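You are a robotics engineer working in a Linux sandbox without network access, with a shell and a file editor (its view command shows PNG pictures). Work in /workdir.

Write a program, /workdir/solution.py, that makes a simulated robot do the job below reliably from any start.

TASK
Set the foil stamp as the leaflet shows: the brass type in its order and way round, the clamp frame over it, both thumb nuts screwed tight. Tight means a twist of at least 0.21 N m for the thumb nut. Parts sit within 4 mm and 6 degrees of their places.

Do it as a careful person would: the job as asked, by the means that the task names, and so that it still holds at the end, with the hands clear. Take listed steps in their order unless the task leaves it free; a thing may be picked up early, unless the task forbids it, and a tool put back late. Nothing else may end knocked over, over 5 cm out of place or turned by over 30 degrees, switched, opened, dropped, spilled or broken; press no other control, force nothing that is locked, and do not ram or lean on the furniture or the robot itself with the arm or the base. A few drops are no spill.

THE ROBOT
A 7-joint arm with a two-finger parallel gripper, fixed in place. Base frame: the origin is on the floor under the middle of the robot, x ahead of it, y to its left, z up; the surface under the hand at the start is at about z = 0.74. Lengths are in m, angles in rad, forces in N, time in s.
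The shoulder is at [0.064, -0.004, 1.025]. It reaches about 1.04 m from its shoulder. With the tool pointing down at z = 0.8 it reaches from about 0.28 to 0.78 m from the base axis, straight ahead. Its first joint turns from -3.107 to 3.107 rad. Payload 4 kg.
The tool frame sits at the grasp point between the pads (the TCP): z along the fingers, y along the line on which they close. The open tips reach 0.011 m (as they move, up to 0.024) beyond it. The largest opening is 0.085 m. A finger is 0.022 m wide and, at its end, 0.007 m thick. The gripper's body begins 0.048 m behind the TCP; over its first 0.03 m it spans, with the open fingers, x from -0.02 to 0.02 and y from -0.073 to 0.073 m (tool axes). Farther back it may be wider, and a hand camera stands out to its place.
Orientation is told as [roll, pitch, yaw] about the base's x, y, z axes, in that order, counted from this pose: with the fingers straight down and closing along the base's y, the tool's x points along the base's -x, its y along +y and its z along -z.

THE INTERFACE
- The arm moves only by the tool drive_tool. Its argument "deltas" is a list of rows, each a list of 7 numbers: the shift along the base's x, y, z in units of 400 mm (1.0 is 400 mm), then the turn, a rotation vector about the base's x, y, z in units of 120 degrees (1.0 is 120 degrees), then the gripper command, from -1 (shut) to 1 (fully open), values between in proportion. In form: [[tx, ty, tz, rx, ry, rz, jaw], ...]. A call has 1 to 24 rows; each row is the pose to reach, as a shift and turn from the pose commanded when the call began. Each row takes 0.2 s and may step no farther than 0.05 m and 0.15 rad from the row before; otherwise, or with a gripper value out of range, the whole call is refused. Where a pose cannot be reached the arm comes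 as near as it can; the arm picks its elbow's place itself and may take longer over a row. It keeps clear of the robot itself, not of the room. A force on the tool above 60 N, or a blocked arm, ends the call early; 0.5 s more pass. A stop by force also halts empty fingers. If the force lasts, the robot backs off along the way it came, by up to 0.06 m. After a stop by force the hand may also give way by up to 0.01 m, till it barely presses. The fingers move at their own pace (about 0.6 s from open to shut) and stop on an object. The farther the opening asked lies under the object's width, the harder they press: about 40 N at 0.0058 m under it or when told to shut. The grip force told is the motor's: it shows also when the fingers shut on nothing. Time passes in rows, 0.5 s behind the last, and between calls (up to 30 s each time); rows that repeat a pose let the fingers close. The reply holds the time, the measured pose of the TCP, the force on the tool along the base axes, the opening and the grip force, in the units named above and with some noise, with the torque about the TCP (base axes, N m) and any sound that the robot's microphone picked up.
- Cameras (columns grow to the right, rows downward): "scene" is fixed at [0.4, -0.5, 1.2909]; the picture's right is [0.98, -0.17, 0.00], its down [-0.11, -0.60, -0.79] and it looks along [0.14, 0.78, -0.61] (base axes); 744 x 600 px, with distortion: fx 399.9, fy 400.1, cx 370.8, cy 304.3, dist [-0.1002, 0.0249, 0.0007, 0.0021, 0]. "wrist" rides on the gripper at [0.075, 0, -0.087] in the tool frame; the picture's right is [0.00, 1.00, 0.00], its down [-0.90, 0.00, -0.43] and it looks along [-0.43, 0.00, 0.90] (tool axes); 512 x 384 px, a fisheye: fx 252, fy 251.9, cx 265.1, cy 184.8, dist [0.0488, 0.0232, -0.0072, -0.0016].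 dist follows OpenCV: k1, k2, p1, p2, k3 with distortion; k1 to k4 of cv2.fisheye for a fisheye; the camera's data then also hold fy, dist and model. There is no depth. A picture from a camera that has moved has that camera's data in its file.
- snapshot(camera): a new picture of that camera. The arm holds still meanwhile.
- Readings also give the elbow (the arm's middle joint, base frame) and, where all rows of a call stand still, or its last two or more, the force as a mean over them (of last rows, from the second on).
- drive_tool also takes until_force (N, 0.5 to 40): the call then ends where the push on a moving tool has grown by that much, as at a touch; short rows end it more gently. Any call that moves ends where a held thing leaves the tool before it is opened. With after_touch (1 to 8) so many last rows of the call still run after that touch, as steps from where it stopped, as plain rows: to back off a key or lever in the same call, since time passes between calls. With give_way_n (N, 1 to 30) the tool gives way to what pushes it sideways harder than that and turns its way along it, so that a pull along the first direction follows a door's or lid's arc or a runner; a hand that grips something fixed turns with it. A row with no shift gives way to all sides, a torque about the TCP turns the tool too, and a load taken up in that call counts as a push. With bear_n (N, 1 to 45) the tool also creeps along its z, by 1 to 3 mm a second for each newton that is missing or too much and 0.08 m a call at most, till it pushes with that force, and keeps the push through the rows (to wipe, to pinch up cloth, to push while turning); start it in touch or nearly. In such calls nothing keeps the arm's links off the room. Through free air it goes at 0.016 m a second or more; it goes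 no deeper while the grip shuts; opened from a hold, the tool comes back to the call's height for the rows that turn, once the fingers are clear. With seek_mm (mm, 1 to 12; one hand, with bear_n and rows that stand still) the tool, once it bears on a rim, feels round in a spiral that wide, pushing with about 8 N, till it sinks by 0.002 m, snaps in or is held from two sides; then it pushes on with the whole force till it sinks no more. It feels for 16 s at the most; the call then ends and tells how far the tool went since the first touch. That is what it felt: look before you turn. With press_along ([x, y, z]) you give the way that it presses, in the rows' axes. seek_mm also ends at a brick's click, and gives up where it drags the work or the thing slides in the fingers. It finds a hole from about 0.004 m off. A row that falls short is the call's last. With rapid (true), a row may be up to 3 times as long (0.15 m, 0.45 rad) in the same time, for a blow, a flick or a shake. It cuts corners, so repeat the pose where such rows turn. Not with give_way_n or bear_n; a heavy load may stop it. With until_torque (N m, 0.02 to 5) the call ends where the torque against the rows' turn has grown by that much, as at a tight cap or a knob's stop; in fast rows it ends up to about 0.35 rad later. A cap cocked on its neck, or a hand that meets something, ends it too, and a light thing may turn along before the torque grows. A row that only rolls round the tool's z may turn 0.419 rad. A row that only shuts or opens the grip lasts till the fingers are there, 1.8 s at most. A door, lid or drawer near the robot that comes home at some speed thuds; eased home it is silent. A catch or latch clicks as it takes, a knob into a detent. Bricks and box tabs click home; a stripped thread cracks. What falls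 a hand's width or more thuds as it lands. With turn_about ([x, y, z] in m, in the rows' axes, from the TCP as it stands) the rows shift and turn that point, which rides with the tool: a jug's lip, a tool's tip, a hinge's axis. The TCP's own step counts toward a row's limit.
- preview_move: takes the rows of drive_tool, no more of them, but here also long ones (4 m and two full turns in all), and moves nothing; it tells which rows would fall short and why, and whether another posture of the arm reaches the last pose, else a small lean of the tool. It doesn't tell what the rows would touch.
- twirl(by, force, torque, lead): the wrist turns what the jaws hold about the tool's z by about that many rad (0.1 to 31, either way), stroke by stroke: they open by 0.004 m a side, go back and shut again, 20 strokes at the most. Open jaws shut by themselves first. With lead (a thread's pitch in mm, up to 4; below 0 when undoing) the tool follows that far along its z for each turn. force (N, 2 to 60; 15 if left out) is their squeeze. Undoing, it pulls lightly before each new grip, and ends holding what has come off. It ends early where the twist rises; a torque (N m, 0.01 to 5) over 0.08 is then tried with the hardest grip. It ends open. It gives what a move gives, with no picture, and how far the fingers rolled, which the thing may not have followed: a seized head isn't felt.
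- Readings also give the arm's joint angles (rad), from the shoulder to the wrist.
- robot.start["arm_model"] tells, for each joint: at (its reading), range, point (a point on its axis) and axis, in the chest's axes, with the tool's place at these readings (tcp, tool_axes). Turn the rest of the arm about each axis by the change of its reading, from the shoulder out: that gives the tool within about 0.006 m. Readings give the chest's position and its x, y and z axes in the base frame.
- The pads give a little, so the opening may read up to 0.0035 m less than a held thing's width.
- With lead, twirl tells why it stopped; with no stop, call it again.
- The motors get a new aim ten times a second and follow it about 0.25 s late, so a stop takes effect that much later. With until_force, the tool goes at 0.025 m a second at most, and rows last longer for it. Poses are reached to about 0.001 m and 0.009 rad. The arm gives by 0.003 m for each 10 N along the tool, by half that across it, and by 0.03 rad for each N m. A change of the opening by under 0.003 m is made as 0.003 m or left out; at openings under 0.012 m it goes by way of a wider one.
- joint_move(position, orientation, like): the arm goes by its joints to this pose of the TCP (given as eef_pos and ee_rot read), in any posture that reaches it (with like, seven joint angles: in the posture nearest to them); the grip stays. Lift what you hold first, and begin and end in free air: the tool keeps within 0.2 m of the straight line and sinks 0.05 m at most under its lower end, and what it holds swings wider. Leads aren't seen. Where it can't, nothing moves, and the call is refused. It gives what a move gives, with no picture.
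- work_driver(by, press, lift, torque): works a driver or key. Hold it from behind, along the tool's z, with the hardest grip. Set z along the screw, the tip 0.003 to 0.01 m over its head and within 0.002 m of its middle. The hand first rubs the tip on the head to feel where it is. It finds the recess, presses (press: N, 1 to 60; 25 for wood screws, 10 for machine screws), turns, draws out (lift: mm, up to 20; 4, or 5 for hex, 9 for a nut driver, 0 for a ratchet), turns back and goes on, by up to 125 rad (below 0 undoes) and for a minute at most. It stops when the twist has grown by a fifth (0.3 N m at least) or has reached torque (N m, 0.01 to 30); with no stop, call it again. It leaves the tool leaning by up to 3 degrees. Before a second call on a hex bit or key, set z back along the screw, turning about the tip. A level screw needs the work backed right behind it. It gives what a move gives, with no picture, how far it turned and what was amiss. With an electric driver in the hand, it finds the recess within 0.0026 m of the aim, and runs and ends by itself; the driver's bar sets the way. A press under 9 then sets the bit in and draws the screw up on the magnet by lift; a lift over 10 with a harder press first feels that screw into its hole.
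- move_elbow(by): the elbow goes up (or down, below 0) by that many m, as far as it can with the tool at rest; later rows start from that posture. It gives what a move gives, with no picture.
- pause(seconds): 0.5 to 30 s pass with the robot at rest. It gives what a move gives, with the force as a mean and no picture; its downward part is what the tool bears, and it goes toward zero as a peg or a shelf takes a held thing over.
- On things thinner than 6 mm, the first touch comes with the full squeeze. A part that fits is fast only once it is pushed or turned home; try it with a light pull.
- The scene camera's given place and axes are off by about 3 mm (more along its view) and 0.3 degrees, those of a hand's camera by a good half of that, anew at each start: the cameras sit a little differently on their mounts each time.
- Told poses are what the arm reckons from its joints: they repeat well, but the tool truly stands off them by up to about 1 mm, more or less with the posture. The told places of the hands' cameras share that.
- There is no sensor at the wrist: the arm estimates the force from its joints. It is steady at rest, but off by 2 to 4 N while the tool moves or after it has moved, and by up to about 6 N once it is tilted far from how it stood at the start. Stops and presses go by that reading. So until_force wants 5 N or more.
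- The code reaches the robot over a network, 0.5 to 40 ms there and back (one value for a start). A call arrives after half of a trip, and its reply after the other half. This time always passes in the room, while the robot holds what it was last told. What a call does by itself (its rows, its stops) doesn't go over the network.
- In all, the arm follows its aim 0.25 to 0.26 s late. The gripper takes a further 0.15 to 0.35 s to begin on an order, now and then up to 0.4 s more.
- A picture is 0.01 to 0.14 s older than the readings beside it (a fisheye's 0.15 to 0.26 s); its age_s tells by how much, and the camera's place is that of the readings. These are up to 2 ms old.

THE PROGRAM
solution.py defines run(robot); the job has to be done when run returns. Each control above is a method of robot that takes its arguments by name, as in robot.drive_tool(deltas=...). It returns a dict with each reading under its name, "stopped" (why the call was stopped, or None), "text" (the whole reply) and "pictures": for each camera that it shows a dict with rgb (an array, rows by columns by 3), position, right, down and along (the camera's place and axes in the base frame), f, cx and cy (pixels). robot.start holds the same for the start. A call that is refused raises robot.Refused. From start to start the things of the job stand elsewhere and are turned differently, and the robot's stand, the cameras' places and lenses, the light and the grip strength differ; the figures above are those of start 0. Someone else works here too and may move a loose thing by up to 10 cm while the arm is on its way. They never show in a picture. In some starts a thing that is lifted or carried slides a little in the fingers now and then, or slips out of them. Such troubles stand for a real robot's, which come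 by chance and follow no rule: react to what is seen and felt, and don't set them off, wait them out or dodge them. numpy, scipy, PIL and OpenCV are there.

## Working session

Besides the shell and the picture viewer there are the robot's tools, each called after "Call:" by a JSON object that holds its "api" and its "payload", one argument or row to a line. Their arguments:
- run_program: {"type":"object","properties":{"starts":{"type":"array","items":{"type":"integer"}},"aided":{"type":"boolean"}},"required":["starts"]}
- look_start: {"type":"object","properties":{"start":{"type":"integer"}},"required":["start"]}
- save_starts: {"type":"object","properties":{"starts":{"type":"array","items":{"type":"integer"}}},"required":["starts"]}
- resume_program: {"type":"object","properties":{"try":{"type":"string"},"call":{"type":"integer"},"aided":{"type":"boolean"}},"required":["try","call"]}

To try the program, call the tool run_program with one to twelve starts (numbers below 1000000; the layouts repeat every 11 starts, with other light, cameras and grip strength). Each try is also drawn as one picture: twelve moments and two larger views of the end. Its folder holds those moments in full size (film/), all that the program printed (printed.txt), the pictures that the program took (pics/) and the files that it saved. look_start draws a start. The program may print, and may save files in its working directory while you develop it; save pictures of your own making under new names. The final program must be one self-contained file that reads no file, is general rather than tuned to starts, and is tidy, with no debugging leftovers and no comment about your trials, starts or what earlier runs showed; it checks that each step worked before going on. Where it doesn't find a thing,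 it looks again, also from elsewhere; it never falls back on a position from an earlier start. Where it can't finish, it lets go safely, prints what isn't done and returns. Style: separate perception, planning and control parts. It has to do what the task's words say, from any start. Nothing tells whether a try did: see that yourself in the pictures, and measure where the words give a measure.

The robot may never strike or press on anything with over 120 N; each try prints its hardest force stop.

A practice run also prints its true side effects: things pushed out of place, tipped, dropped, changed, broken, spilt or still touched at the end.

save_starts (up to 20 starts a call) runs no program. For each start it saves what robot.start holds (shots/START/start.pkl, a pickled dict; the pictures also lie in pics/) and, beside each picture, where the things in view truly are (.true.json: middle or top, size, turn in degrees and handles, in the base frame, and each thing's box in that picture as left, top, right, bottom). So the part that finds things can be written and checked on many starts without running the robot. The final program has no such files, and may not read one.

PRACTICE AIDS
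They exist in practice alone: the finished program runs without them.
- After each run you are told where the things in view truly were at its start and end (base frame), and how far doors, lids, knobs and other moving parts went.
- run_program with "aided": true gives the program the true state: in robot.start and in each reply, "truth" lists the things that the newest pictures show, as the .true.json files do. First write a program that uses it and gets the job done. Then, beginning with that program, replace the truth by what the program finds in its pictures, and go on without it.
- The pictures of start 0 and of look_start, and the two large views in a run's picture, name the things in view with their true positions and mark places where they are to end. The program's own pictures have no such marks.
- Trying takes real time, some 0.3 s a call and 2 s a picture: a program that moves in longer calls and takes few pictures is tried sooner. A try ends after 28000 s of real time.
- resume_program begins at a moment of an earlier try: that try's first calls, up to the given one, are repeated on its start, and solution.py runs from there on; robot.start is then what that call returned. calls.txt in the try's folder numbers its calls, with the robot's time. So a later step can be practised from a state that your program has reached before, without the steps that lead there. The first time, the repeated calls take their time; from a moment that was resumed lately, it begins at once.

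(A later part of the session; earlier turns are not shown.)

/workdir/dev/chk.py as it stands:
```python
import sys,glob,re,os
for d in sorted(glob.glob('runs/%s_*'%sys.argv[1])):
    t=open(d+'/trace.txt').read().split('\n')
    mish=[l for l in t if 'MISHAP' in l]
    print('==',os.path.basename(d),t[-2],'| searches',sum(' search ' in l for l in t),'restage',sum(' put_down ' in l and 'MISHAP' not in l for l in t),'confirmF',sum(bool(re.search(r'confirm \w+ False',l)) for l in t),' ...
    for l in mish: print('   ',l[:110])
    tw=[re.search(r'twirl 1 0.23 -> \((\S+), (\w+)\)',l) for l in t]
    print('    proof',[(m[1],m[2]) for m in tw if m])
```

Call:
{"api": "run_program", "payload": {
  "starts": [200,201,202,203,204,205,206,207,208,209,210],
  "aided": true
}}

```text
start 200: the program ran to its end; ended at 1133 s after 529 calls; force stops 0; side effects: none; picture: runs/021_start200/film.png
truly, at the start (base frame, m): brass heart type middle [0.728, 0.075, 0.76], turned 6.0 degrees; brass y type middle [0.584, 0.283, 0.76], turned -20.0 degrees; brass r type middle [0.696, -0.235, 0.76], turned -117.0 degrees; brass e type middle [0.549, 0.347, 0.76], turned -170.0 degrees; brass k type middle [0.574, -0.238, 0.76], turned -99.0 degrees; brass a type middle [0.589, -0.112, 0.76], turned 148.0 degrees; brass b type middle [0.713, 0.413, 0.76], turned 166.0 degrees; clamp frame middle [0.537, 0.1, 0.758], turned -90.0 degrees; thumb nut middle [0.343, -0.035, 0.746], turned -93.0 degrees; thumb nut middle [0.422, -0.141, 0.746], turned -139.0 degrees; type work board middle [0.622, 0.1, 0.748], turned -90.0 degrees; type holder middle [0.642, 0.1, 0.763], turned -90.0 degrees
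truly, at the end (base frame, m): brass heart type middle [0.642, 0.166, 0.768], turned -90.0 degrees; brass y type middle [0.643, 0.139, 0.768], turned -90.0 degrees; brass r type middle [0.643, 0.117, 0.768], turned -90.0 degrees; brass e type middle [0.642, 0.097, 0.768], turned -90.0 degrees; brass k type middle [0.642, 0.077, 0.768], turned -90.0 degrees; brass a type middle [0.642, 0.053, 0.768], turned -90.0 degrees; brass b type middle [0.642, 0.03, 0.768], turned -90.0 degrees; clamp frame middle [0.642, 0.101, 0.764], turned -90.0 degrees; thumb nut middle [0.642, 0.22, 0.772], turned -176.0 degrees; thumb nut middle [0.642, -0.02, 0.772], turned -41.0 degrees; type holder middle [0.642, 0.1, 0.763], turned -90.0 degrees; type work board middle [0.622, 0.1, 0.748], turned -90.0 degrees; foil stamp leaflet middle [0.889, 0.094, 0.873], turned -91.0 degrees
Trouble: the arm was stopped on its way (stopped in row 8: the held thing left the tool; the commanded pose is now the measured one).
The stamp is set and both thumb nuts are tight.

start 201: the program ran to its end; ended at 1085 s after 490 calls; force stops 0; side effects: none; picture: runs/021_start201/film.png
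truly, at the start (base frame, m): brass heart type middle [0.734, 0.222, 0.76], turned 178.0 degrees; brass y type middle [0.755, 0.335, 0.76], turned -18.0 degrees; brass r type middle [0.677, -0.224, 0.76], turned 94.0 degrees; brass e type middle [0.423, 0.271, 0.752], turned -104.0 degrees; brass k type middle [0.675, -0.171, 0.76], turned 24.0 degrees; brass a type middle [0.748, -0.039, 0.76], turned -13.0 degrees; brass b type middle [0.629, 0.431, 0.76], turned -179.0 degrees; clamp frame middle [0.537, 0.1, 0.758], turned -90.0 degrees; thumb nut middle [0.511, -0.075, 0.754], turned 170.0 degrees; thumb nut middle [0.468, -0.199, 0.752], turned -41.0 degrees; type holder middle [0.642, 0.1, 0.763], turned -90.0 degrees; type work board middle [0.622, 0.1, 0.748], turned -90.0 degrees; foil stamp leaflet middle [0.89, 0.05, 0.873], turned -90.0 degrees
truly, at the end (base frame, m): brass heart type middle [0.641, 0.165, 0.768], turned -90.0 degrees; brass y type middle [0.642, 0.138, 0.768], turned -90.0 degrees; brass r type middle [0.641, 0.116, 0.768], turned -90.0 degrees; brass e type middle [0.641, 0.096, 0.768], turned -90.0 degrees; brass k type middle [0.642, 0.076, 0.768], turned -90.0 degrees; brass a type middle [0.641, 0.052, 0.768], turned -90.0 degrees; brass b type middle [0.641, 0.03, 0.768], turned -90.0 degrees; clamp frame middle [0.642, 0.099, 0.764], turned -90.0 degrees; thumb nut middle [0.641, -0.02, 0.772], turned -157.0 degrees; thumb nut middle [0.642, 0.22, 0.772], turned -115.0 degrees; type holder middle [0.641, 0.1, 0.763], turned -90.0 degrees; type work board middle [0.622, 0.1, 0.748], turned -90.0 degrees; foil stamp leaflet middle [0.89, 0.05, 0.873], turned -90.0 degrees
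The stamp is set and both thumb nuts are tight.

start 202: the program ran to its end; ended at 1228 s after 594 calls; force stops 0; side effects: none; picture: runs/021_start202/film.png
truly, at the start (base frame, m): brass heart type middle [0.735, 0.199, 0.76], turned 162.0 degrees; brass y type middle [0.598, 0.368, 0.76], turned 91.0 degrees; brass r type middle [0.621, -0.264, 0.76], turned 170.0 degrees; brass e type middle [0.552, 0.413, 0.756], turned -141.0 degrees; brass k type middle [0.581, -0.187, 0.76], turned 107.0 degrees; brass a type middle [0.746, -0.095, 0.76], turned -121.0 degrees; brass b type middle [0.714, 0.342, 0.76], turned -148.0 degrees; clamp frame middle [0.537, 0.05, 0.758], turned -90.0 degrees; thumb nut middle [0.554, -0.284, 0.754], turned 2.0 degrees; thumb nut middle [0.386, -0.165, 0.746], turned 73.0 degrees; type work board middle [0.622, 0.05, 0.748], turned -90.0 degrees; type holder middle [0.642, 0.05, 0.763], turned -90.0 degrees
truly, at the end (base frame, m): brass heart type middle [0.643, 0.115, 0.768], turned -90.0 degrees; brass y type middle [0.642, 0.089, 0.768], turned -90.0 degrees; brass r type middle [0.642, 0.066, 0.768], turned -90.0 degrees; brass e type middle [0.642, 0.047, 0.768], turned -90.0 degrees; brass k type middle [0.643, 0.026, 0.768], turned -90.0 degrees; brass a type middle [0.643, 0.002, 0.768], turned -90.0 degrees; brass b type middle [0.642, -0.02, 0.768], turned -90.0 degrees; clamp frame middle [0.642, 0.051, 0.764], turned -90.0 degrees; thumb nut middle [0.642, 0.17, 0.772], turned -108.0 degrees; thumb nut middle [0.642, -0.07, 0.772], turned 141.0 degrees; type holder middle [0.642, 0.05, 0.763], turned -90.0 degrees; type work board middle [0.622, 0.05, 0.748], turned -90.0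 degrees; foil stamp leaflet middle [0.899, 0.022, 0.873], turned -90.0 degrees
Trouble: the arm was stopped on its way (stopped in row 8: the held thing left the tool; the commanded pose is now the measured one).
Trouble: the part has left the fingers.
The stamp is set and both thumb nuts are tight.

start 203: the program ran to its end; ended at 1109 s after 512 calls; force stops 0; side effects: none; picture: runs/021_start203/film.png
truly, at the start (base frame, m): brass heart type middle [0.597, 0.089, 0.76], turned -149.0 degrees; brass y type middle [0.626, 0.228, 0.76], turned 14.0 degrees; brass r type middle [0.612, -0.359, 0.76], turned -18.0 degrees; brass e type middle [0.55, 0.283, 0.752], turned -125.0 degrees; brass k type middle [0.736, -0.367, 0.76], turned -7.0 degrees; brass a type middle [0.727, -0.07, 0.76], turned 163.0 degrees; brass b type middle [0.719, 0.277, 0.75], turned 86.0 degrees; clamp frame middle [0.537, -0.1, 0.758], turned -90.0 degrees; thumb nut middle [0.543, -0.492, 0.746], turned 123.0 degrees; thumb nut middle [0.507, -0.44, 0.754], turned -16.0 degrees; type work board middle [0.622, -0.1, 0.748], turned -90.0 degrees; type holder middle [0.642, -0.1, 0.763], turned -90.0 degrees
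truly, at the end (base frame, m): brass heart type middle [0.642, -0.034, 0.768], turned -90.0 degrees; brass y type middle [0.642, -0.061, 0.768], turned -90.0 degrees; brass r type middle [0.642, -0.084, 0.768], turned -90.0 degrees; brass e type middle [0.642, -0.104, 0.768], turned -90.0 degrees; brass k type middle [0.642, -0.124, 0.768], turned -90.0 degrees; brass a type middle [0.642, -0.148, 0.768], turned -90.0 degrees; brass b type middle [0.642, -0.171, 0.768], turned -90.0 degrees; clamp frame middle [0.642, -0.1, 0.764], turned -90.0 degrees; thumb nut middle [0.642, -0.22, 0.772], turned -111.0 degrees; thumb nut middle [0.642, 0.02, 0.772], turned 19.0 degrees; type holder middle [0.642, -0.1, 0.763], turned -90.0 degrees; type work board middle [0.622, -0.1, 0.748], turned -90.0 degrees; foil stamp leaflet middle [0.888, -0.076, 0.873], turned -90.0 degrees
The stamp is set and both thumb nuts are tight.

start 204: the program ran to its end; ended at 1075 s after 482 calls; force stops 0; side effects: none; picture: runs/021_start204/film.png
truly, at the start (base frame, m): brass heart type middle [0.739, 0.231, 0.76], turned 101.0 degrees; brass y type middle [0.741, 0.366, 0.76], turned -9.0 degrees; brass r type middle [0.746, -0.192, 0.76], turned 162.0 degrees; brass e type middle [0.602, 0.34, 0.76], turned -90.0 degrees; brass k type middle [0.788, -0.245, 0.76], turned -159.0 degrees; brass a type middle [0.699, -0.126, 0.76], turned 180.0 degrees; brass b type middle [0.629, 0.378, 0.76], turned 71.0 degrees; clamp frame middle [0.587, 0.05, 0.758], turned -90.0 degrees; thumb nut middle [0.62, -0.335, 0.746], turned -79.0 degrees; thumb nut middle [0.537, -0.18, 0.754], turned -135.0 degrees; type work board middle [0.672, 0.05, 0.748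], turned -90.0 degrees; type holder middle [0.692, 0.05, 0.763], turned -90.0 degrees
truly, at the end (base frame, m): brass heart type middle [0.692, 0.115, 0.768], turned -90.0 degrees; brass y type middle [0.692, 0.088, 0.768], turned -90.0 degrees; brass r type middle [0.691, 0.066, 0.768], turned -90.0 degrees; brass e type middle [0.691, 0.046, 0.768], turned -90.0 degrees; brass k type middle [0.692, 0.026, 0.768], turned -90.0 degrees; brass a type middle [0.692, 0.002, 0.768], turned -90.0 degrees; brass b type middle [0.692, -0.02, 0.768], turned -90.0 degrees; clamp frame middle [0.692, 0.05, 0.764], turned -90.0 degrees; thumb nut middle [0.692, 0.17, 0.772], turned -65.0 degrees; thumb nut middle [0.692, -0.07, 0.772], turned -151.0 degrees; type holder middle [0.692, 0.05, 0.763], turned -90.0 degrees; type work board middle [0.672, 0.05, 0.748], turned -90.0 degrees; foil stamp leaflet middle [0.941, 0.113, 0.873], turned -92.0 degrees
The stamp is set and both thumb nuts are tight.

start 205: the program ran to its end; ended at 1171 s after 550 calls; force stops 0; side effects: none; picture: runs/021_start205/film.png
truly, at the start (base frame, m): brass heart type middle [0.72, 0.289, 0.76], turned -172.0 degrees; brass y type middle [0.638, 0.407, 0.76], turned 33.0 degrees; brass r type middle [0.613, -0.182, 0.76], turned 104.0 degrees; brass e type middle [0.515, 0.283, 0.76], turned 41.0 degrees; brass k type middle [0.656, -0.279, 0.752], turned -136.0 degrees; brass a type middle [0.755, -0.079, 0.76], turned -23.0 degrees; brass b type middle [0.624, 0.331, 0.76], turned -69.0 degrees; clamp frame middle [0.537, 0.1, 0.758], turned -90.0 degrees; thumb nut middle [0.549, -0.069, 0.754], turned 150.0 degrees; thumb nut middle [0.482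, -0.203, 0.754], turned 89.0 degrees; type work board middle [0.622, 0.1, 0.748], turned -90.0 degrees; type holder middle [0.642, 0.1, 0.763], turned -90.0 degrees
truly, at the end (base frame, m): brass heart type middle [0.642, 0.166, 0.768], turned -90.0 degrees; brass y type middle [0.642, 0.139, 0.768], turned -90.0 degrees; brass r type middle [0.642, 0.116, 0.768], turned -90.0 degrees; brass e type middle [0.642, 0.097, 0.768], turned -90.0 degrees; brass k type middle [0.642, 0.076, 0.768], turned -90.0 degrees; brass a type middle [0.642, 0.052, 0.768], turned -90.0 degrees; brass b type middle [0.643, 0.03, 0.768], turned -90.0 degrees; clamp frame middle [0.642, 0.1, 0.764], turned -90.0 degrees; thumb nut middle [0.642, -0.02, 0.772], turned -24.0 degrees; thumb nut middle [0.642, 0.22, 0.772], turned 33.0 degrees; type holder middle [0.642, 0.1, 0.763], turned -90.0 degrees; type work board middle [0.622, 0.1, 0.748], turned -90.0 degrees; foil stamp leaflet middle [0.899, 0.078, 0.873], turned -90.0 degrees
Trouble: the arm was stopped on its way (stopped in row 16: the held thing left the tool; the commanded pose is now the measured one).
Trouble: the arm was stopped on its way (stopped in row 16: the held thing left the tool; the commanded pose is now the measured one).
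The stamp is set and both thumb nuts are tight.

start 206: the program ran to its end; ended at 1047 s after 475 calls; force stops 0; side effects: none; picture: runs/021_start206/film.png
truly, at the start (base frame, m): brass heart type middle [0.708, 0.058, 0.76], turned 147.0 degrees; brass y type middle [0.676, 0.383, 0.752], turned 125.0 degrees; brass r type middle [0.58, -0.222, 0.76], turned -40.0 degrees; brass e type middle [0.488, 0.207, 0.76], turned -174.0 degrees; brass k type middle [0.704, -0.237, 0.76], turned 89.0 degrees; brass a type middle [0.735, -0.017, 0.76], turned 145.0 degrees; brass b type middle [0.602, 0.334, 0.76], turned 106.0 degrees; clamp frame middle [0.537, 0.0, 0.758], turned -90.0 degrees; thumb nut middle [0.473, -0.374, 0.746], turned -28.0 degrees; thumb nut middle [0.361, -0.273, 0.746], turned -57.0 degrees
truly, at the end (base frame, m): brass heart type middle [0.642, 0.065, 0.768], turned -90.0 degrees; brass y type middle [0.642, 0.039, 0.768], turned -90.0 degrees; brass r type middle [0.642, 0.016, 0.768], turned -90.0 degrees; brass e type middle [0.641, -0.003, 0.768], turned -90.0 degrees; brass k type middle [0.642, -0.024, 0.768], turned -90.0 degrees; brass a type middle [0.642, -0.048, 0.768], turned -90.0 degrees; brass b type middle [0.642, -0.07, 0.768], turned -90.0 degrees; clamp frame middle [0.641, 0.0, 0.764], turned -90.0 degrees; thumb nut middle [0.642, -0.12, 0.772], turned 166.0 degrees; thumb nut middle [0.642, 0.12, 0.772], turned -104.0 degrees; type holder middle [0.642, 0.0, 0.763], turned -90.0 degrees; type work board middle [0.622, 0.0, 0.748], turned -90.0 degrees; foil stamp leaflet middle [0.891, -0.011, 0.873], turned -88.0 degrees
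The stamp is set and both thumb nuts are tight.

start 207: the program ran to its end; ended at 1154 s after 548 calls; force stops 0; side effects: none; picture: runs/021_start207/film.png
truly, at the start (base frame, m): brass heart type middle [0.783, 0.195, 0.76], turned 65.0 degrees; brass y type middle [0.648, 0.444, 0.752], turned 122.0 degrees; brass r type middle [0.704, -0.188, 0.76], turned -86.0 degrees; brass e type middle [0.494, 0.27, 0.749], turned 166.0 degrees; brass k type middle [0.67, -0.277, 0.76], turned -45.0 degrees; brass a type middle [0.778, 0.083, 0.76], turned 71.0 degrees; brass b type middle [0.688, 0.278, 0.76], turned 99.0 degrees; clamp frame middle [0.587, 0.05, 0.758], turned -90.0 degrees; thumb nut middle [0.45, -0.039, 0.746], turned 61.0 degrees; thumb nut middle [0.523, -0.119, 0.754], turned 140.0 degrees; type work board middle [0.672, 0.05, 0.748], turned -90.0 degrees; type holder middle [0.692, 0.05, 0.763], turned -90.0 degrees
truly, at the end (base frame, m): brass heart type middle [0.692, 0.115, 0.768], turned -90.0 degrees; brass y type middle [0.692, 0.089, 0.768], turned -90.0 degrees; brass r type middle [0.692, 0.066, 0.768], turned -90.0 degrees; brass e type middle [0.691, 0.047, 0.768], turned -90.0 degrees; brass k type middle [0.692, 0.026, 0.768], turned -90.0 degrees; brass a type middle [0.692, 0.002, 0.768], turned -90.0 degrees; brass b type middle [0.691, -0.02, 0.768], turned -90.0 degrees; clamp frame middle [0.691, 0.05, 0.764], turned -90.0 degrees; thumb nut middle [0.692, 0.17, 0.772], turned -138.0 degrees; thumb nut middle [0.691, -0.07, 0.772], turned 120.0 degrees; type holder middle [0.692, 0.05, 0.763], turned -90.0 degrees; type work board middle [0.672, 0.05, 0.748], turned -90.0 degrees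; foil stamp leaflet middle [0.939, 0.05, 0.873], turned -90.0 degrees
The stamp is set and both thumb nuts are tight.

start 208: the program ran to its end; ended at 1048 s after 468 calls; force stops 0; side effects: none; picture: runs/021_start208/film.png
truly, at the start (base frame, m): brass heart type middle [0.752, 0.117, 0.76], turned -4.0 degrees; brass y type middle [0.689, 0.32, 0.76], turned 126.0 degrees; brass r type middle [0.634, -0.227, 0.76], turned 162.0 degrees; brass e type middle [0.545, 0.168, 0.76], turned -84.0 degrees; brass k type middle [0.769, -0.283, 0.76], turned -157.0 degrees; brass a type middle [0.771, 0.062, 0.76], turned 170.0 degrees; brass b type middle [0.751, 0.242, 0.76], turned -111.0 degrees; clamp frame middle [0.587, 0.0, 0.758], turned -90.0 degrees; thumb nut middle [0.563, -0.284, 0.754], turned 140.0 degrees; thumb nut middle [0.497, -0.171, 0.746], turned -30.0 degrees; type work board middle [0.672, 0.0, 0.748], turned -90.0 degrees; type holder middle [0.692, 0.0, 0.763], turned -90.0 degrees
truly, at the end (base frame, m): brass heart type middle [0.693, 0.064, 0.768], turned -90.0 degrees; brass y type middle [0.693, 0.038, 0.768], turned -90.0 degrees; brass r type middle [0.692, 0.015, 0.768], turned -90.0 degrees; brass e type middle [0.692, -0.004, 0.768], turned -90.0 degrees; brass k type middle [0.692, -0.024, 0.768], turned -90.0 degrees; brass a type middle [0.692, -0.048, 0.768], turned -90.0 degrees; brass b type middle [0.692, -0.071, 0.768], turned -90.0 degrees; clamp frame middle [0.692, 0.0, 0.764], turned -90.0 degrees; thumb nut middle [0.692, 0.119, 0.772], turned 84.0 degrees; thumb nut middle [0.692, -0.121, 0.772], turned 36.0 degrees; type holder middle [0.692, -0.001, 0.763], turned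 -90.0 degrees; type work board middle [0.672, 0.0, 0.748], turned -90.0 degrees; foil stamp leaflet middle [0.94, 0.002, 0.873], turned -90.0 degrees
The stamp is set and both thumb nuts are tight.

start 209: the program ran to its end; ended at 1069 s after 488 calls; force stops 0; side effects: none; picture: runs/021_start209/film.png
truly, at the start (base frame, m): brass heart type middle [0.732, 0.223, 0.76], turned 112.0 degrees; brass y type middle [0.698, 0.332, 0.76], turned 139.0 degrees; brass r type middle [0.675, -0.265, 0.756], turned -169.0 degrees; brass e type middle [0.49, 0.326, 0.76], turned -152.0 degrees; brass k type middle [0.733, -0.236, 0.76], turned 148.0 degrees; brass a type middle [0.745, 0.157, 0.76], turned -6.0 degrees; brass b type middle [0.587, 0.478, 0.752], turned -92.0 degrees; clamp frame middle [0.537, 0.1, 0.758], turned -90.0 degrees; thumb nut middle [0.547, -0.245, 0.754], turned -69.0 degrees; thumb nut middle [0.335, -0.108, 0.746], turned 108.0 degrees
truly, at the end (base frame, m): brass heart type middle [0.642, 0.165, 0.768], turned -91.0 degrees; brass y type middle [0.642, 0.139, 0.768], turned -90.0 degrees; brass r type middle [0.642, 0.116, 0.768], turned -90.0 degrees; brass e type middle [0.642, 0.097, 0.768], turned -90.0 degrees; brass k type middle [0.642, 0.076, 0.768], turned -90.0 degrees; brass a type middle [0.642, 0.052, 0.768], turned -90.0 degrees; brass b type middle [0.641, 0.03, 0.768], turned -90.0 degrees; clamp frame middle [0.642, 0.1, 0.764], turned -90.0 degrees; thumb nut middle [0.642, -0.02, 0.772], turned 32.0 degrees; thumb nut middle [0.642, 0.22, 0.772], turned -3.0 degrees; type holder middle [0.642, 0.1, 0.763], turned -90.0 degrees; type work board middle [0.622, 0.1, 0.748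], turned -90.0 degrees; foil stamp leaflet middle [0.898, 0.107, 0.873], turned -91.0 degrees
The stamp is set and both thumb nuts are tight.

start 210: the program ran to its end; ended at 1020 s after 460 calls; force stops 0; side effects: none; picture: runs/021_start210/film.png
truly, at the start (base frame, m): brass heart type middle [0.752, 0.139, 0.76], turned -81.0 degrees; brass y type middle [0.699, 0.388, 0.76], turned -142.0 degrees; brass r type middle [0.755, -0.178, 0.76], turned -55.0 degrees; brass e type middle [0.556, 0.42, 0.76], turned 126.0 degrees; brass k type middle [0.585, -0.235, 0.76], turned -44.0 degrees; brass a type middle [0.743, 0.052, 0.76], turned 13.0 degrees; brass b type middle [0.607, 0.432, 0.76], turned 123.0 degrees; clamp frame middle [0.537, 0.1, 0.758], turned -90.0 degrees; thumb nut middle [0.395, -0.084, 0.746], turned 82.0 degrees; thumb nut middle [0.495, -0.09, 0.754], turned -46.0 degrees; type work board middle [0.622, 0.1, 0.748], turned -90.0 degrees; type holder middle [0.642, 0.1, 0.763], turned -90.0 degrees
truly, at the end (base frame, m): brass heart type middle [0.642, 0.165, 0.768], turned -91.0 degrees; brass y type middle [0.642, 0.139, 0.768], turned -90.0 degrees; brass r type middle [0.642, 0.116, 0.768], turned -90.0 degrees; brass e type middle [0.642, 0.097, 0.768], turned -90.0 degrees; brass k type middle [0.642, 0.076, 0.768], turned -90.0 degrees; brass a type middle [0.642, 0.052, 0.768], turned -90.0 degrees; brass b type middle [0.641, 0.03, 0.768], turned -90.0 degrees; clamp frame middle [0.642, 0.101, 0.764], turned -90.0 degrees; thumb nut middle [0.642, 0.22, 0.772], turned -4.0 degrees; thumb nut middle [0.642, -0.02, 0.772], turned -10.0 degrees; type holder middle [0.642, 0.1,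 0.763], turned -90.0 degrees; type work board middle [0.622, 0.1, 0.748], turned -90.0 degrees; foil stamp leaflet middle [0.899, 0.097, 0.873], turned -90.0 degrees
The stamp is set and both thumb nuts are tight.
```

```bash
cd /workdir && ./py dev/chk.py 021; grep -h "look_in_hand" runs/021_start20[0-3]/trace.txt | head -40; cp -r src /tmp/src_e8
```

```text
== 021_start200 [529 t=1133] cpu 26 | searches 0 restage 1 confirmF 1 hop 3 fitF 0 trackF 0
    [168 t=246] MISHAP travel the arm was stopped on its way (stopped in row 8: the held thing left the tool; the 
    proof [('0.017', 'True'), ('0.0', 'True')]
== 021_start201 [490 t=1085] cpu 26 | searches 0 restage 2 confirmF 0 hop 0 fitF 0 trackF 0
    proof [('0.035', 'True'), ('0.0', 'True')]
== 021_start202 [594 t=1228] cpu 34 | searches 0 restage 4 confirmF 0 hop 0 fitF 0 trackF 0
    [124 t=189] MISHAP travel the arm was stopped on its way (stopped in row 8: the held thing left the tool; the 
    [498 t=705] MISHAP pick the part has left the fingers
    proof [('0.035', 'True'), ('0.017', 'True')]
== 021_start203 [512 t=1109] cpu 29 | searches 0 restage 3 confirmF 0 hop 0 fitF 0 trackF 0
    proof [('0.035', 'True'), ('0.035', 'True')]
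== 021_start204 [482 t=1075] cpu 26 | searches 0 restage 2 confirmF 0 hop 0 fitF 0 trackF 0
    proof [('0.017', 'True'), ('0.035', 'True')]
== 021_start205 [550 t=1171] cpu 32 | searches 0 restage 2 confirmF 0 hop 0 fitF 0 trackF 0
    [221 t=304] MISHAP travel the arm was stopped on its way (stopped in row 16: the held thing left the tool; the
    [243 t=340] MISHAP travel the arm was stopped on its way (stopped in row 16: the held thing left the tool; the
    proof [('0.017', 'True'), ('0.017', 'True')]
== 021_start206 [475 t=1047] cpu 24 | searches 0 restage 1 confirmF 0 hop 0 fitF 0 trackF 0
    proof [('0.017', 'True'), ('0.035', 'True')]
== 021_start207 [548 t=1154] cpu 32 | searches 0 restage 4 confirmF 0 hop 0 fitF 0 trackF 0
    proof [('0.035', 'True'), ('0.035', 'True')]
== 021_start208 [468 t=1048] cpu 27 | searches 0 restage 2 confirmF 0 hop 0 fitF 0 trackF 0
    proof [('0.017', 'True'), ('0.0', 'True')]
== 021_start209 [488 t=1069] cpu 27 | searches 0 restage 2 confirmF 0 hop 0 fitF 0 trackF 0
    proof [('0.035', 'True'), ('0.017', 'True')]
== 021_start210 [460 t=1020] cpu 24 | searches 0 restage 1 confirmF 0 hop 0 fitF 0 trackF 0
    proof [('0.017', 'True'), ('0.017', 'True')]
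[60 t=101] look_in_hand B d[0.4 0.1 -0.2]r[0.0 0.0 0.1] sup 0.94 err[-0.3 -0.3  0. ] yaw-0.3 tilt0/0
[64 t=107] look_in_hand B d[0.0 0.0 0.0]r[0.0 0.0 0.1] sup 0.93 err[-0.6 -0.2  0.4] yaw-0.1 tilt0/1
[88 t=141] look_in_hand B d[0.0 0.1 -0.0]r[0.0 -0.0 -0.0] sup 0.94 err[ 0.1 -0.5  0.3] yaw0.1 tilt0/0
[93 t=149] look_in_hand B d[-0.0 0.0 -0.1]r[-0.0 0.0 0.2] sup 0.87 err[ 0.6 -0.1  0.1] yaw0.7 tilt0/0
[99 t=156] look_in_hand B d[-0.0 0.0 -0.1]r[0.0 0.0 0.0] sup 0.92 err[ 0.5 -0.  -0. ] yaw0.2 tilt0/0
[105 t=163] look_in_hand B d[-0.0 -0.0 -2.6]r[-0.0 0.0 0.1] sup 0.84 err[ 0.1 -0.8  0.3] yaw0.3 tilt0/1
[128 t=190] look_in_hand A d[-0.6 0.2 0.0]r[-0.0 -0.0 -0.2] sup 0.87 err[-0.3  0.1  0.3] yaw0.4 tilt0/0
[133 t=198] look_in_hand A d[0.0 -0.0 -0.0]r[-0.0 -0.0 -0.0] sup 0.92 err[ 0.4 -0.5  0.4] yaw-0.4 tilt0/0
[140 t=207] look_in_hand A d[-0.0 0.0 0.0]r[-0.0 -0.0 0.0] sup 0.94 err[ 0.7 -0.5  1.1] yaw0.1 tilt0/0
[166 t=242] look_in_hand K d[0.6 0.2 -0.0]r[-0.0 -0.0 0.0] sup 0.84 err[ 0.4 -0.6  0.3] yaw0.3 tilt0/0
[188 t=273] look_in_hand K d[0.6 0.2 -0.0]r[0.0 0.0 -0.0] sup 0.93 err[-0.3 -0.2  0.2] yaw-0.2 tilt0/0
[192 t=278] look_in_hand K d[-0.0 0.0 0.0]r[-0.0 -0.0 0.0] sup 0.94 err[ 0.4 -0.9 -0.1] yaw0.4 tilt0/0
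[199 t=287] look_in_hand K d[0.0 -0.0 -2.0]r[0.0 0.0 -0.1] sup 0.94 err[ 0.  -0.3  0.4] yaw-0.2 tilt0/1
[224 t=319] look_in_hand E d[-0.1 0.2 -0.0]r[0.0 0.0 -0.2] sup 0.90 err[-0.2 -0.1  0.2] yaw0.2 tilt0/0
[228 t=324] look_in_hand E d[0.0 0.0 0.0]r[0.0 0.0 -0.0] sup 0.94 err[ 0.1 -0.1  0.7] yaw0.2 tilt0/0
[232 t=329] look_in_hand E d[-0.0 -0.0 0.0]r[-0.0 0.0 0.0] sup 0.95 err[ 0.  -0.3  0.4] yaw-0.3 tilt0/0
[261 t=368] look_in_hand R d[0.4 0.1 -0.0]r[0.0 0.0 -0.2] sup 0.88 err[-0.2 -0.1  0.4] yaw-0.4 tilt0/0
[265 t=374] look_in_hand R d[-0.0 0.0 0.0]r[0.0 0.0 0.0] sup 0.96 err[ 0.2 -0.6  1. ] yaw0.4 tilt0/1
[272 t=383] look_in_hand R d[-0.0 0.0 -0.0]r[-0.0 0.0 0.1] sup 0.95 err[0.2 0.2 0.2] yaw-0.1 tilt0/0
[291 t=405] look_in_hand Y d[-0.2 0.2 0.0]r[0.0 0.0 -0.2] sup 0.93 err[ 0.8 -0.2  0.2] yaw-0.3 tilt0/0
[295 t=410] look_in_hand Y d[0.0 -0.0 -0.0]r[-0.0 -0.0 -0.0] sup 0.93 err[ 0.8 -0.5  0.7] yaw-0.2 tilt0/0
[302 t=419] look_in_hand Y d[0.0 -0.0 -0.1]r[-0.0 0.0 -0.0] sup 0.94 err[ 0.6 -0.3  0.3] yaw-0.6 tilt0/1
[360 t=500] look_in_hand heart d[-0.2 -0.1 0.0]r[-0.0 0.0 -0.1] sup 0.77 err[-0.3 -0.3  0.5] yaw-0.3 tilt0/0
[365 t=507] look_in_hand heart d[-0.0 0.0 0.1]r[0.0 0.0 -0.0] sup 0.89 err[0.2 0.1 0.7] yaw-0.3 tilt0/1
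[371 t=514] look_in_hand heart d[-0.0 0.1 -0.0]r[0.0 0.0 0.1] sup 0.70 err[-0.7  0.6  0.7] yaw-0.3 tilt0/0
[396 t=550] look_in_hand frame d[-0.2 0.4 0.0]r[-0.0 0.0 -0.1] sup 0.73 err[-1.1  0.2 -0.3] yaw-0.1 tilt0/0
[400 t=554] look_in_hand frame d[-0.0 -0.2 -0.2]r[-0.0 0.5 -0.1] sup 0.75 err[-0.8 -0.2 -0.1] yaw-0.7 tilt0/0
[403 t=557] look_in_hand frame d[0.0 0.1 -0.6]r[0.0 -0.1 -0.0] sup 0.71 err[-0.2 -0.3 -1.3] yaw-0.2 tilt0/0
[437 t=603] look_in_hand nut d[-0.1 0.1 -0.0]r[0.0 -0.0 0.0] sup 0.81 err[-1.4  1.1  0.4] yaw0.0 tilt1/1
[442 t=611] look_in_hand nut d[0.0 0.0 0.1]r[0.0 0.0 -0.0] sup 0.71 err[-0.1 -0.6  0.4] yaw0.0 tilt0/1
[449 t=620] look_in_hand nut d[0.0 0.1 0.1]r[0.0 0.0 -0.0] sup 0.75 err[ 0.3 -0.6  0.1] yaw0.0 tilt0/1
[457 t=629] look_in_hand nut d[0.0 0.0 0.0]r[0.0 0.0 -0.0] sup 0.77 err[ 0.4 -1.3  0.1] yaw0.0 tilt0/1
[500 t=886] look_in_hand nut d[0.3 0.2 0.0]r[-0.0 -0.0 0.0] sup 0.77 err[-0.9  0.6  0.3] yaw0.0 tilt0/1
[505 t=893] look_in_hand nut d[0.0 0.0 0.1]r[-0.0 0.0 -0.0] sup 0.77 err[0.4 0.9 0.4] yaw0.0 tilt1/1
[61 t=100] look_in_hand B d[-0.0 -0.0 0.0]r[-0.0 -0.0 0.0] sup 0.86 err[-0.4  0.   0.3] yaw-0.3 tilt0/0
[66 t=106] look_in_hand B d[0.0 -0.0 -1.5]r[-0.0 0.0 0.2] sup 0.92 err[0.7 0.3 0.4] yaw0.5 tilt0/0
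[71 t=112] look_in_hand B d[0.0 -0.0 -0.1]r[-0.0 0.0 0.1] sup 0.98 err[ 0.  -0.4  0.5] yaw0.1 tilt0/0
[96 t=143] look_in_hand A d[0.0 0.3 0.0]r[0.0 0.0 0.0] sup 0.91 err[0.1 0.3 0.3] yaw-0.6 tilt0/0
[100 t=148] look_in_hand A d[-0.0 -0.0 0.0]r[-0.0 0.0 0.0] sup 0.94 err[0.5 0.  0.4] yaw-0.2 tilt0/0
[107 t=157] look_in_hand A d[-0.0 0.0 0.0]r[0.0 -0.0 0.2] sup 0.85 err[0.4 0.9 0.6] yaw0.2 tilt0/0
```

```bash
cd /workdir && sed -n 1,200p runs/021_start200/trace.txt | cut -c1-170 | sed -n 1,48p; grep -n -B4 -A14 "has left" runs/021_start202/trace.txt | cut -c1-200
```

```text
[2 t=6] joint_move  [0.562, 0.621, -0.019, 1.222, -0.168, 1.19, 1.045] None
[11 t=21] move_elbow  [0.702, 0.525, 0.534, 1.449, -0.07, 1.276, -1.765] None
[34 t=54] move_elbow  [0.609, 0.906, 0.325, 1.302, 0.03, 1.065, -1.958] None
[42 t=63] track_holder True d[-0.0 0.0 -0.0]r[0.0 -0.0 0.0] sup 0.89
[42 t=63] find_holder holder [641.76  99.98 748.  ] -90.13 True cam d[1.6 -0.1 0.7]r[-0.0 0.0 0.0] frame(537,100) heart?(727,75) B?(711,414) A?(588,-115) R?(694,-235) K?(
[51 t=87] examine B?(711,414) -> B(713,413) err[-0.1 -0.   0.3] yaw-1.2 tilt0/0
[55 t=96] confirm B True d[0.0 -0.5 0.0]r[-0.0 -0.0 1.4] sup 0.93 err[-0.   0.4  0.3] yaw0.2 tilt0/0
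[60 t=101] look_in_hand B d[0.4 0.1 -0.2]r[0.0 0.0 0.1] sup 0.94 err[-0.3 -0.3  0. ] yaw-0.3 tilt0/0
[61 t=103] pick B True lean 27 gap 0.0239 grip 33.7 q[0.787, 1.168, 0.209, 0.799, 0.232, 0.922, -1.082]
[64 t=107] look_in_hand B d[0.0 0.0 0.0]r[0.0 0.0 0.1] sup 0.93 err[-0.6 -0.2  0.4] yaw-0.1 tilt0/1
[66 t=110] lower -0.2 d[-0.6 -0.2 -0.1]r[-0.0 -0.3 0.1] F[0.3, 1.0, -0.2]
[68 t=112] put_down at [520.31 278.02 748.  ] tilt 0
[76 t=125] move_elbow  [0.412, 0.801, -0.197, 1.489, 0.187, 0.869, 1.44] None
[78 t=126] examine B?(520,279) -> B(521,278) err[-0.3 -0.6  0.3] yaw-0.5 tilt0/0
[81 t=135] move_elbow  [0.744, 0.789, 0.361, 1.492, -0.323, 0.915, -1.337] None
[83 t=136] confirm B True d[0.2 0.1 -0.0]r[-0.0 -0.0 0.4] sup 0.91 err[-0.5 -0.5  0.3] yaw-0.1 tilt0/0
[88 t=141] look_in_hand B d[0.0 0.1 -0.0]r[0.0 -0.0 -0.0] sup 0.94 err[ 0.1 -0.5  0.3] yaw0.1 tilt0/0
[89 t=142] pick B True lean 0 gap 0.0239 grip 33.5 q[0.735, 0.829, 0.346, 1.51, -0.337, 0.86, -1.316]
[93 t=149] look_in_hand B d[-0.0 0.0 -0.1]r[-0.0 0.0 0.2] sup 0.87 err[ 0.6 -0.1  0.1] yaw0.7 tilt0/0
[93 t=149] track_holder True d[-0.4 0.6 0.0]r[0.0 -0.0 -0.1] sup 0.91
[99 t=156] look_in_hand B d[-0.0 0.0 -0.1]r[0.0 0.0 0.0] sup 0.92 err[ 0.5 -0.  -0. ] yaw0.2 tilt0/0
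[99 t=156] track_holder True d[0.0 -0.3 0.0]r[0.0 0.0 0.1] sup 0.90
[103 t=162] lower 3.1 d[0.2 0.2 -3.1]r[-0.1 0.3 -0.4] F[-1.1, 0.1, 2.3]
[105 t=163] look_in_hand B d[-0.0 -0.0 -2.6]r[-0.0 0.0 0.1] sup 0.84 err[ 0.1 -0.8  0.3] yaw0.3 tilt0/1
[111 t=169] track_holder True d[-0.0 -0.1 0.0]r[0.0 -0.0 0.0] sup 0.93
[111 t=169] measure_fitted B True [0.17 0.34]
[120 t=181] examine A?(588,-115) -> A(589,-112) err[-0.4 -0.   0.3] yaw-0.1 tilt0/0
[123 t=186] confirm A True d[0.5 -0.2 0.0]r[-0.0 -0.0 -0.0] sup 0.93 err[-0.7  0.5  0.3] yaw-0.2 tilt0/0
[128 t=190] look_in_hand A d[-0.6 0.2 0.0]r[-0.0 -0.0 -0.2] sup 0.87 err[-0.3  0.1  0.3] yaw0.4 tilt0/0
[129 t=192] pick A True lean 0 gap 0.0239 grip 33.5 q[-0.108, 0.82, 0.18, 1.496, -0.18, 0.841, -0.213]
[133 t=198] look_in_hand A d[0.0 -0.0 -0.0]r[-0.0 -0.0 -0.0] sup 0.92 err[ 0.4 -0.5  0.4] yaw-0.4 tilt0/0
[133 t=198] track_holder True d[-0.4 -0.0 0.0]r[0.0 0.0 -0.0] sup 0.91
[140 t=207] look_in_hand A d[-0.0 0.0 0.0]r[-0.0 -0.0 0.0] sup 0.94 err[ 0.7 -0.5  1.1] yaw0.1 tilt0/0
[140 t=207] track_holder True d[-0.0 0.3 0.0]r[0.0 0.0 0.0] sup 0.88
[142 t=210] lower 0.1 d[0.1 0.5 -0.1]r[0.1 0.1 0.1] F[-0.8, 0.0, 2.3]
[148 t=216] track_holder True d[0.8 -0.3 0.0]r[0.0 0.0 -0.1] sup 0.91
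[148 t=216] measure_fitted A True [0.32 0.68]
[157 t=229] examine K?(572,-239) -> K(574,-238) err[-0.2  0.2  0.3] yaw-0.2 tilt0/0
[161 t=238] confirm K True d[0.0 0.1 0.0]r[-0.0 0.0 0.1] sup 0.87 err[-0.1  0.1  0.3] yaw-0.1 tilt0/0
[166 t=242] look_in_hand K d[0.6 0.2 -0.0]r[-0.0 -0.0 0.0] sup 0.84 err[ 0.4 -0.6  0.3] yaw0.3 tilt0/0
[167 t=244] pick K True lean 0 gap 0.0239 grip 33.4 q[-0.609, 0.901, -0.33, 1.367, 0.321, 0.927, 1.621]
[168 t=246] STOP drive_tool stopped in row 8: the held thing left the tool; the commanded pose is now the measured one
[168 t=246] MISHAP travel the arm was stopped on its way (stopped in row 8: the held thing left the tool; the commanded pose is now the measured one)
[179 t=260] examine K?(610,-72) -> GONE err[12.8 60.   0.3] yaw-3.1 tilt0/0 | frame(537,100) heart?(727,75) R?(694,-235) Y(584,283) E?(548,348) nut?(424,-143) nut?(344,-3
[183 t=268] confirm K True d[0.0 0.2 0.0]r[-0.0 0.0 -0.1] sup 0.89 err[0.2 0.3 0.2] yaw-0.5 tilt0/0
[188 t=273] look_in_hand K d[0.6 0.2 -0.0]r[0.0 0.0 -0.0] sup 0.93 err[-0.3 -0.2  0.2] yaw-0.2 tilt0/0
[189 t=274] pick K True lean 0 gap 0.0239 grip 33.1 q[-0.426, 0.876, -0.337, 1.424, 0.33, 0.899, 1.457]
[192 t=278] look_in_hand K d[-0.0 0.0 0.0]r[-0.0 -0.0 0.0] sup 0.94 err[ 0.4 -0.9 -0.1] yaw0.4 tilt0/0
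138-[488 t=692] examine nut?(556,-285) -> nut(554,-284) err[ 0.5 -0.   0.2] yaw0.0 tilt0/0
139-[492 t=698] confirm nut True d[-0.3 -0.0 0.0]r[0.0 0.0 0.0] sup 0.83 err[ 0.2 -0.1  0.2] yaw0.0 tilt0/0
140-[497 t=703] look_in_hand nut d[0.3 0.1 0.0]r[0.0 -0.0 -0.0] sup 0.78 err[-0.2 -0.2  0.1] yaw0.0 tilt0/1
141-[498 t=705] STOP drive_tool stopped in row 3: the held thing left the tool; the commanded pose is now the measured one
142:[498 t=705] MISHAP pick the part has left the fingers
143-[511 t=722] examine nut?(390,-165) -> nut(387,-165) err[ 0.6 -0.1  0.2] yaw0.0 tilt0/0
144-[515 t=729] confirm nut True d[-0.2 -0.1 0.0]r[-0.0 -0.0 -0.0] sup 0.87 err[ 0.3 -0.2  0.2] yaw0.0 tilt0/0
145-[520 t=733] look_in_hand nut d[0.1 0.2 0.0]r[0.0 -0.0 -0.0] sup 0.77 err[-0.3 -0.6  0.1] yaw0.0 tilt0/0
146-[521 t=735] pick nut True lean 0 gap 0.0273 grip 28.6 q[-0.489, 0.593, -0.019, 2.122, 0.024, 0.422, 0.45]
147-[524 t=739] look_in_hand nut d[-0.0 0.0 0.0]r[-0.0 -0.0 0.0] sup 0.74 err[ 0.9 -0.7 -0.1] yaw0.0 tilt0/0
148-[524 t=739] track_holder True d[0.0 0.5 0.0]r[-0.0 -0.0 -0.3] sup 0.96
149-[529 t=747] lower 0.1 d[0.0 0.3 -0.1]r[0.1 0.0 0.1] F[-2.9, 0.9, 0.1]
150-[530 t=798] twirl 13.5 0.23 -> (13.509, False) strokes 5 z 0.7966 None
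151-[532 t=860] twirl 13.5 0.23 -> (13.439, False) strokes 5 z 0.7942 None
152-[534 t=927] twirl 13.5 0.23 -> (10.996, True) strokes 6 z 0.7917 the twist at the wrist rose to the torque asked for
153-[536 t=935] twirl 1 0.42 -> (0.995, False) strokes 1 z 0.7921 None
154-[537 t=948] twirl 1 0.23 -> (0.035, True) strokes 2 z 0.7921 the twist at the wrist rose to the torque asked for
155-[547 t=961] track_holder True d[0.2 -0.6 0.0]r[0.0 -0.0 0.3] sup 0.93
156-[547 t=961] measure_nut True 18.680113393294125 [([0.748, 0.76], 3.0), ([0.766, 0.779], 141.0)]
```

```bash
cd /workdir && grep -h "CHAOS drop" runs/01[0-9]_*/trace.txt runs/020_*/trace.txt | awk '{print $5}' | sort | uniq -c; grep "CHAOS drop nut" runs/0*/trace.txt | cut -c1-120; cat dev/sl.py; cat dev/r4.py; cat dev/off.py
```

```text
     11 frame
      3 heart
      8 nut
runs/019_start120/trace.txt:[416 t=569] CHAOS drop nut [ 558.  -155.3  829.5]
runs/019_start121/trace.txt:[442 t=622] CHAOS drop nut [434.5 -80.2 830.8]
runs/019_start124/trace.txt:[423 t=596] CHAOS drop nut [536.7 -64.3 830.5]
runs/019_start124/trace.txt:[521 t=922] CHAOS drop nut [634.3 190.1 830.6]
runs/019_start125/trace.txt:[407 t=567] CHAOS drop nut [ 582.3 -214.8  829.7]
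runs/019_start127/trace.txt:[412 t=592] CHAOS drop nut [ 581.  -149.3  829.2]
runs/020_start133/trace.txt:[467 t=645] CHAOS drop nut [643.  -21.2 828.8]
runs/020_start142/trace.txt:[629 t=881] CHAOS drop nut [ 692.2 -117.1  828.9]
import sys,glob,pickle,numpy as np,os,re
for d in sorted(glob.glob('runs/%s_*'%sys.argv[1])):
    log=[l for l in pickle.load(open(d+'/log.pkl','rb')) if not isinstance(l[2],str)]
    T=open(d+'/trace.txt').read().split('\n'); name=None; hold=None
    for l in T:
        m=re.search(r'find_holder holder \[\s*(\S+)\s+(\S+)',l)
        if m: hold=np.array([float(m[1]),float(m[2])])/1e3
        m=re.search(r'look_in_hand (\w+) d',l)
        if m: name=m[1]
        m=re.match(r'\[(\d+) .*STOP.*row (\d+): the held',l)
        if m:
            i=int(m[1]); p=np.array(log[i][2]['eef_pos']); key={'frame':'frame','nut':'nut','brass':'brass'}.get(name,f'brass {name.lower()} ')
            t=[x for _,_,r in log[i+1:i+14] for x in r.get('truth') or [] if key in x['name'] and r['pictures']]
            t=min(t,key=lambda x:np.linalg.norm(p[:2]-x['centre'][:2])) if t else None
            print(os.path.basename(d)[9:],name,'row',m[2],'z',round(p[2],2),'rel',np.round((np.array(t['centre'][:2])-hold)*1e3).astype(int) if t else None,'tilt',t and t['tilt'],end=' | ')
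import pickle,sys,numpy as np
log=pickle.load(open(sys.argv[1]+'/log.pkl','rb')); log=[l for l in log if not isinstance(l[2],str)]
for i in range(int(sys.argv[2]),int(sys.argv[3])+1):
    n,k,r=log[i]
    if n=='snapshot': continue
    print(i,n,{a:(len(b),np.round(np.array(b[-1][:3])*400,1).tolist()) if a=='deltas' else b for a,b in k.items()},'t',r['time'],r['eef_pos'],r['force'],r['finger_gap'],(r['stopped'] or '')[:110])
import pickle, numpy as np, cv2, time, os, glob
import sol
from sol import *
import vis
np.set_printoptions(suppress=True,precision=2,linewidth=170)
s_,c_=0.4303,0.9027
MOUNT=Pose([0.075,0.0001,-0.0876],np.array([[0,1,0],[-c_,0,-s_],[-s_,0,c_]]).T)
def pic(cam,f,opening=0.085):
    d=vis.load(f); told=Pose(d['position'],vis.axes(d).T)
    return cam.picture(d,told@MOUNT.inverse(),opening)
class T:
    def __init__(s,shape,pose): s.shape,s.pose=shape,pose
def overlay(p,shape,pose,half=50,zoom=2.5,at=None):
    c=p.project(pose(shape.centre) if at is None else at); o=np.round(c).astype(int)-half
    im=cv2.copyMakeBorder(p.rgb,400,400,400,400,0); o=np.clip(o,-390,600); im=im[o[1]+400:o[1]+400+2*half,o[0]+400:o[0]+400+2*half]
    im=vis.gam(np.clip(cv2.resize(im,None,fx=zoom,fy=zoom,interpolation=cv2.INTER_CUBIC),0,255),0.7).copy()
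    m=match_edges(p,shape,pose,3)
    for q in ((p.project(m.points)-o+0.5)*zoom-0.5):
        x,y=int(round(q[0])),int(round(q[1]))
        if 0<=x<im.shape[1]-1 and 0<=y<im.shape[0]-1: im[y:y+2,x:x+2]=(255,0,0)
    return im
def load_run(s):
    d=f'/workdir/runs/006_start{s}'; tr=pickle.load(open(d+'/truth.pkl','rb')); cam=HandCamera()
    ps=[pic(cam,f'{d}/h{i}.pkl') for i in range(6)]
    H=T(HOLDER,flat_pose([*tr['type holder']['centre'][:2],.748],-np.pi/2)); F=T(FRAME,flat_pose([*tr['clamp frame']['centre'][:2],.756],-np.pi/2))
    calibrate(cam,[H,F],ps,(12,8,5,3,2,2)); return d,tr,cam,H,F
RUNS=[0,2,3,4,5,6,7,9,10,30]
```

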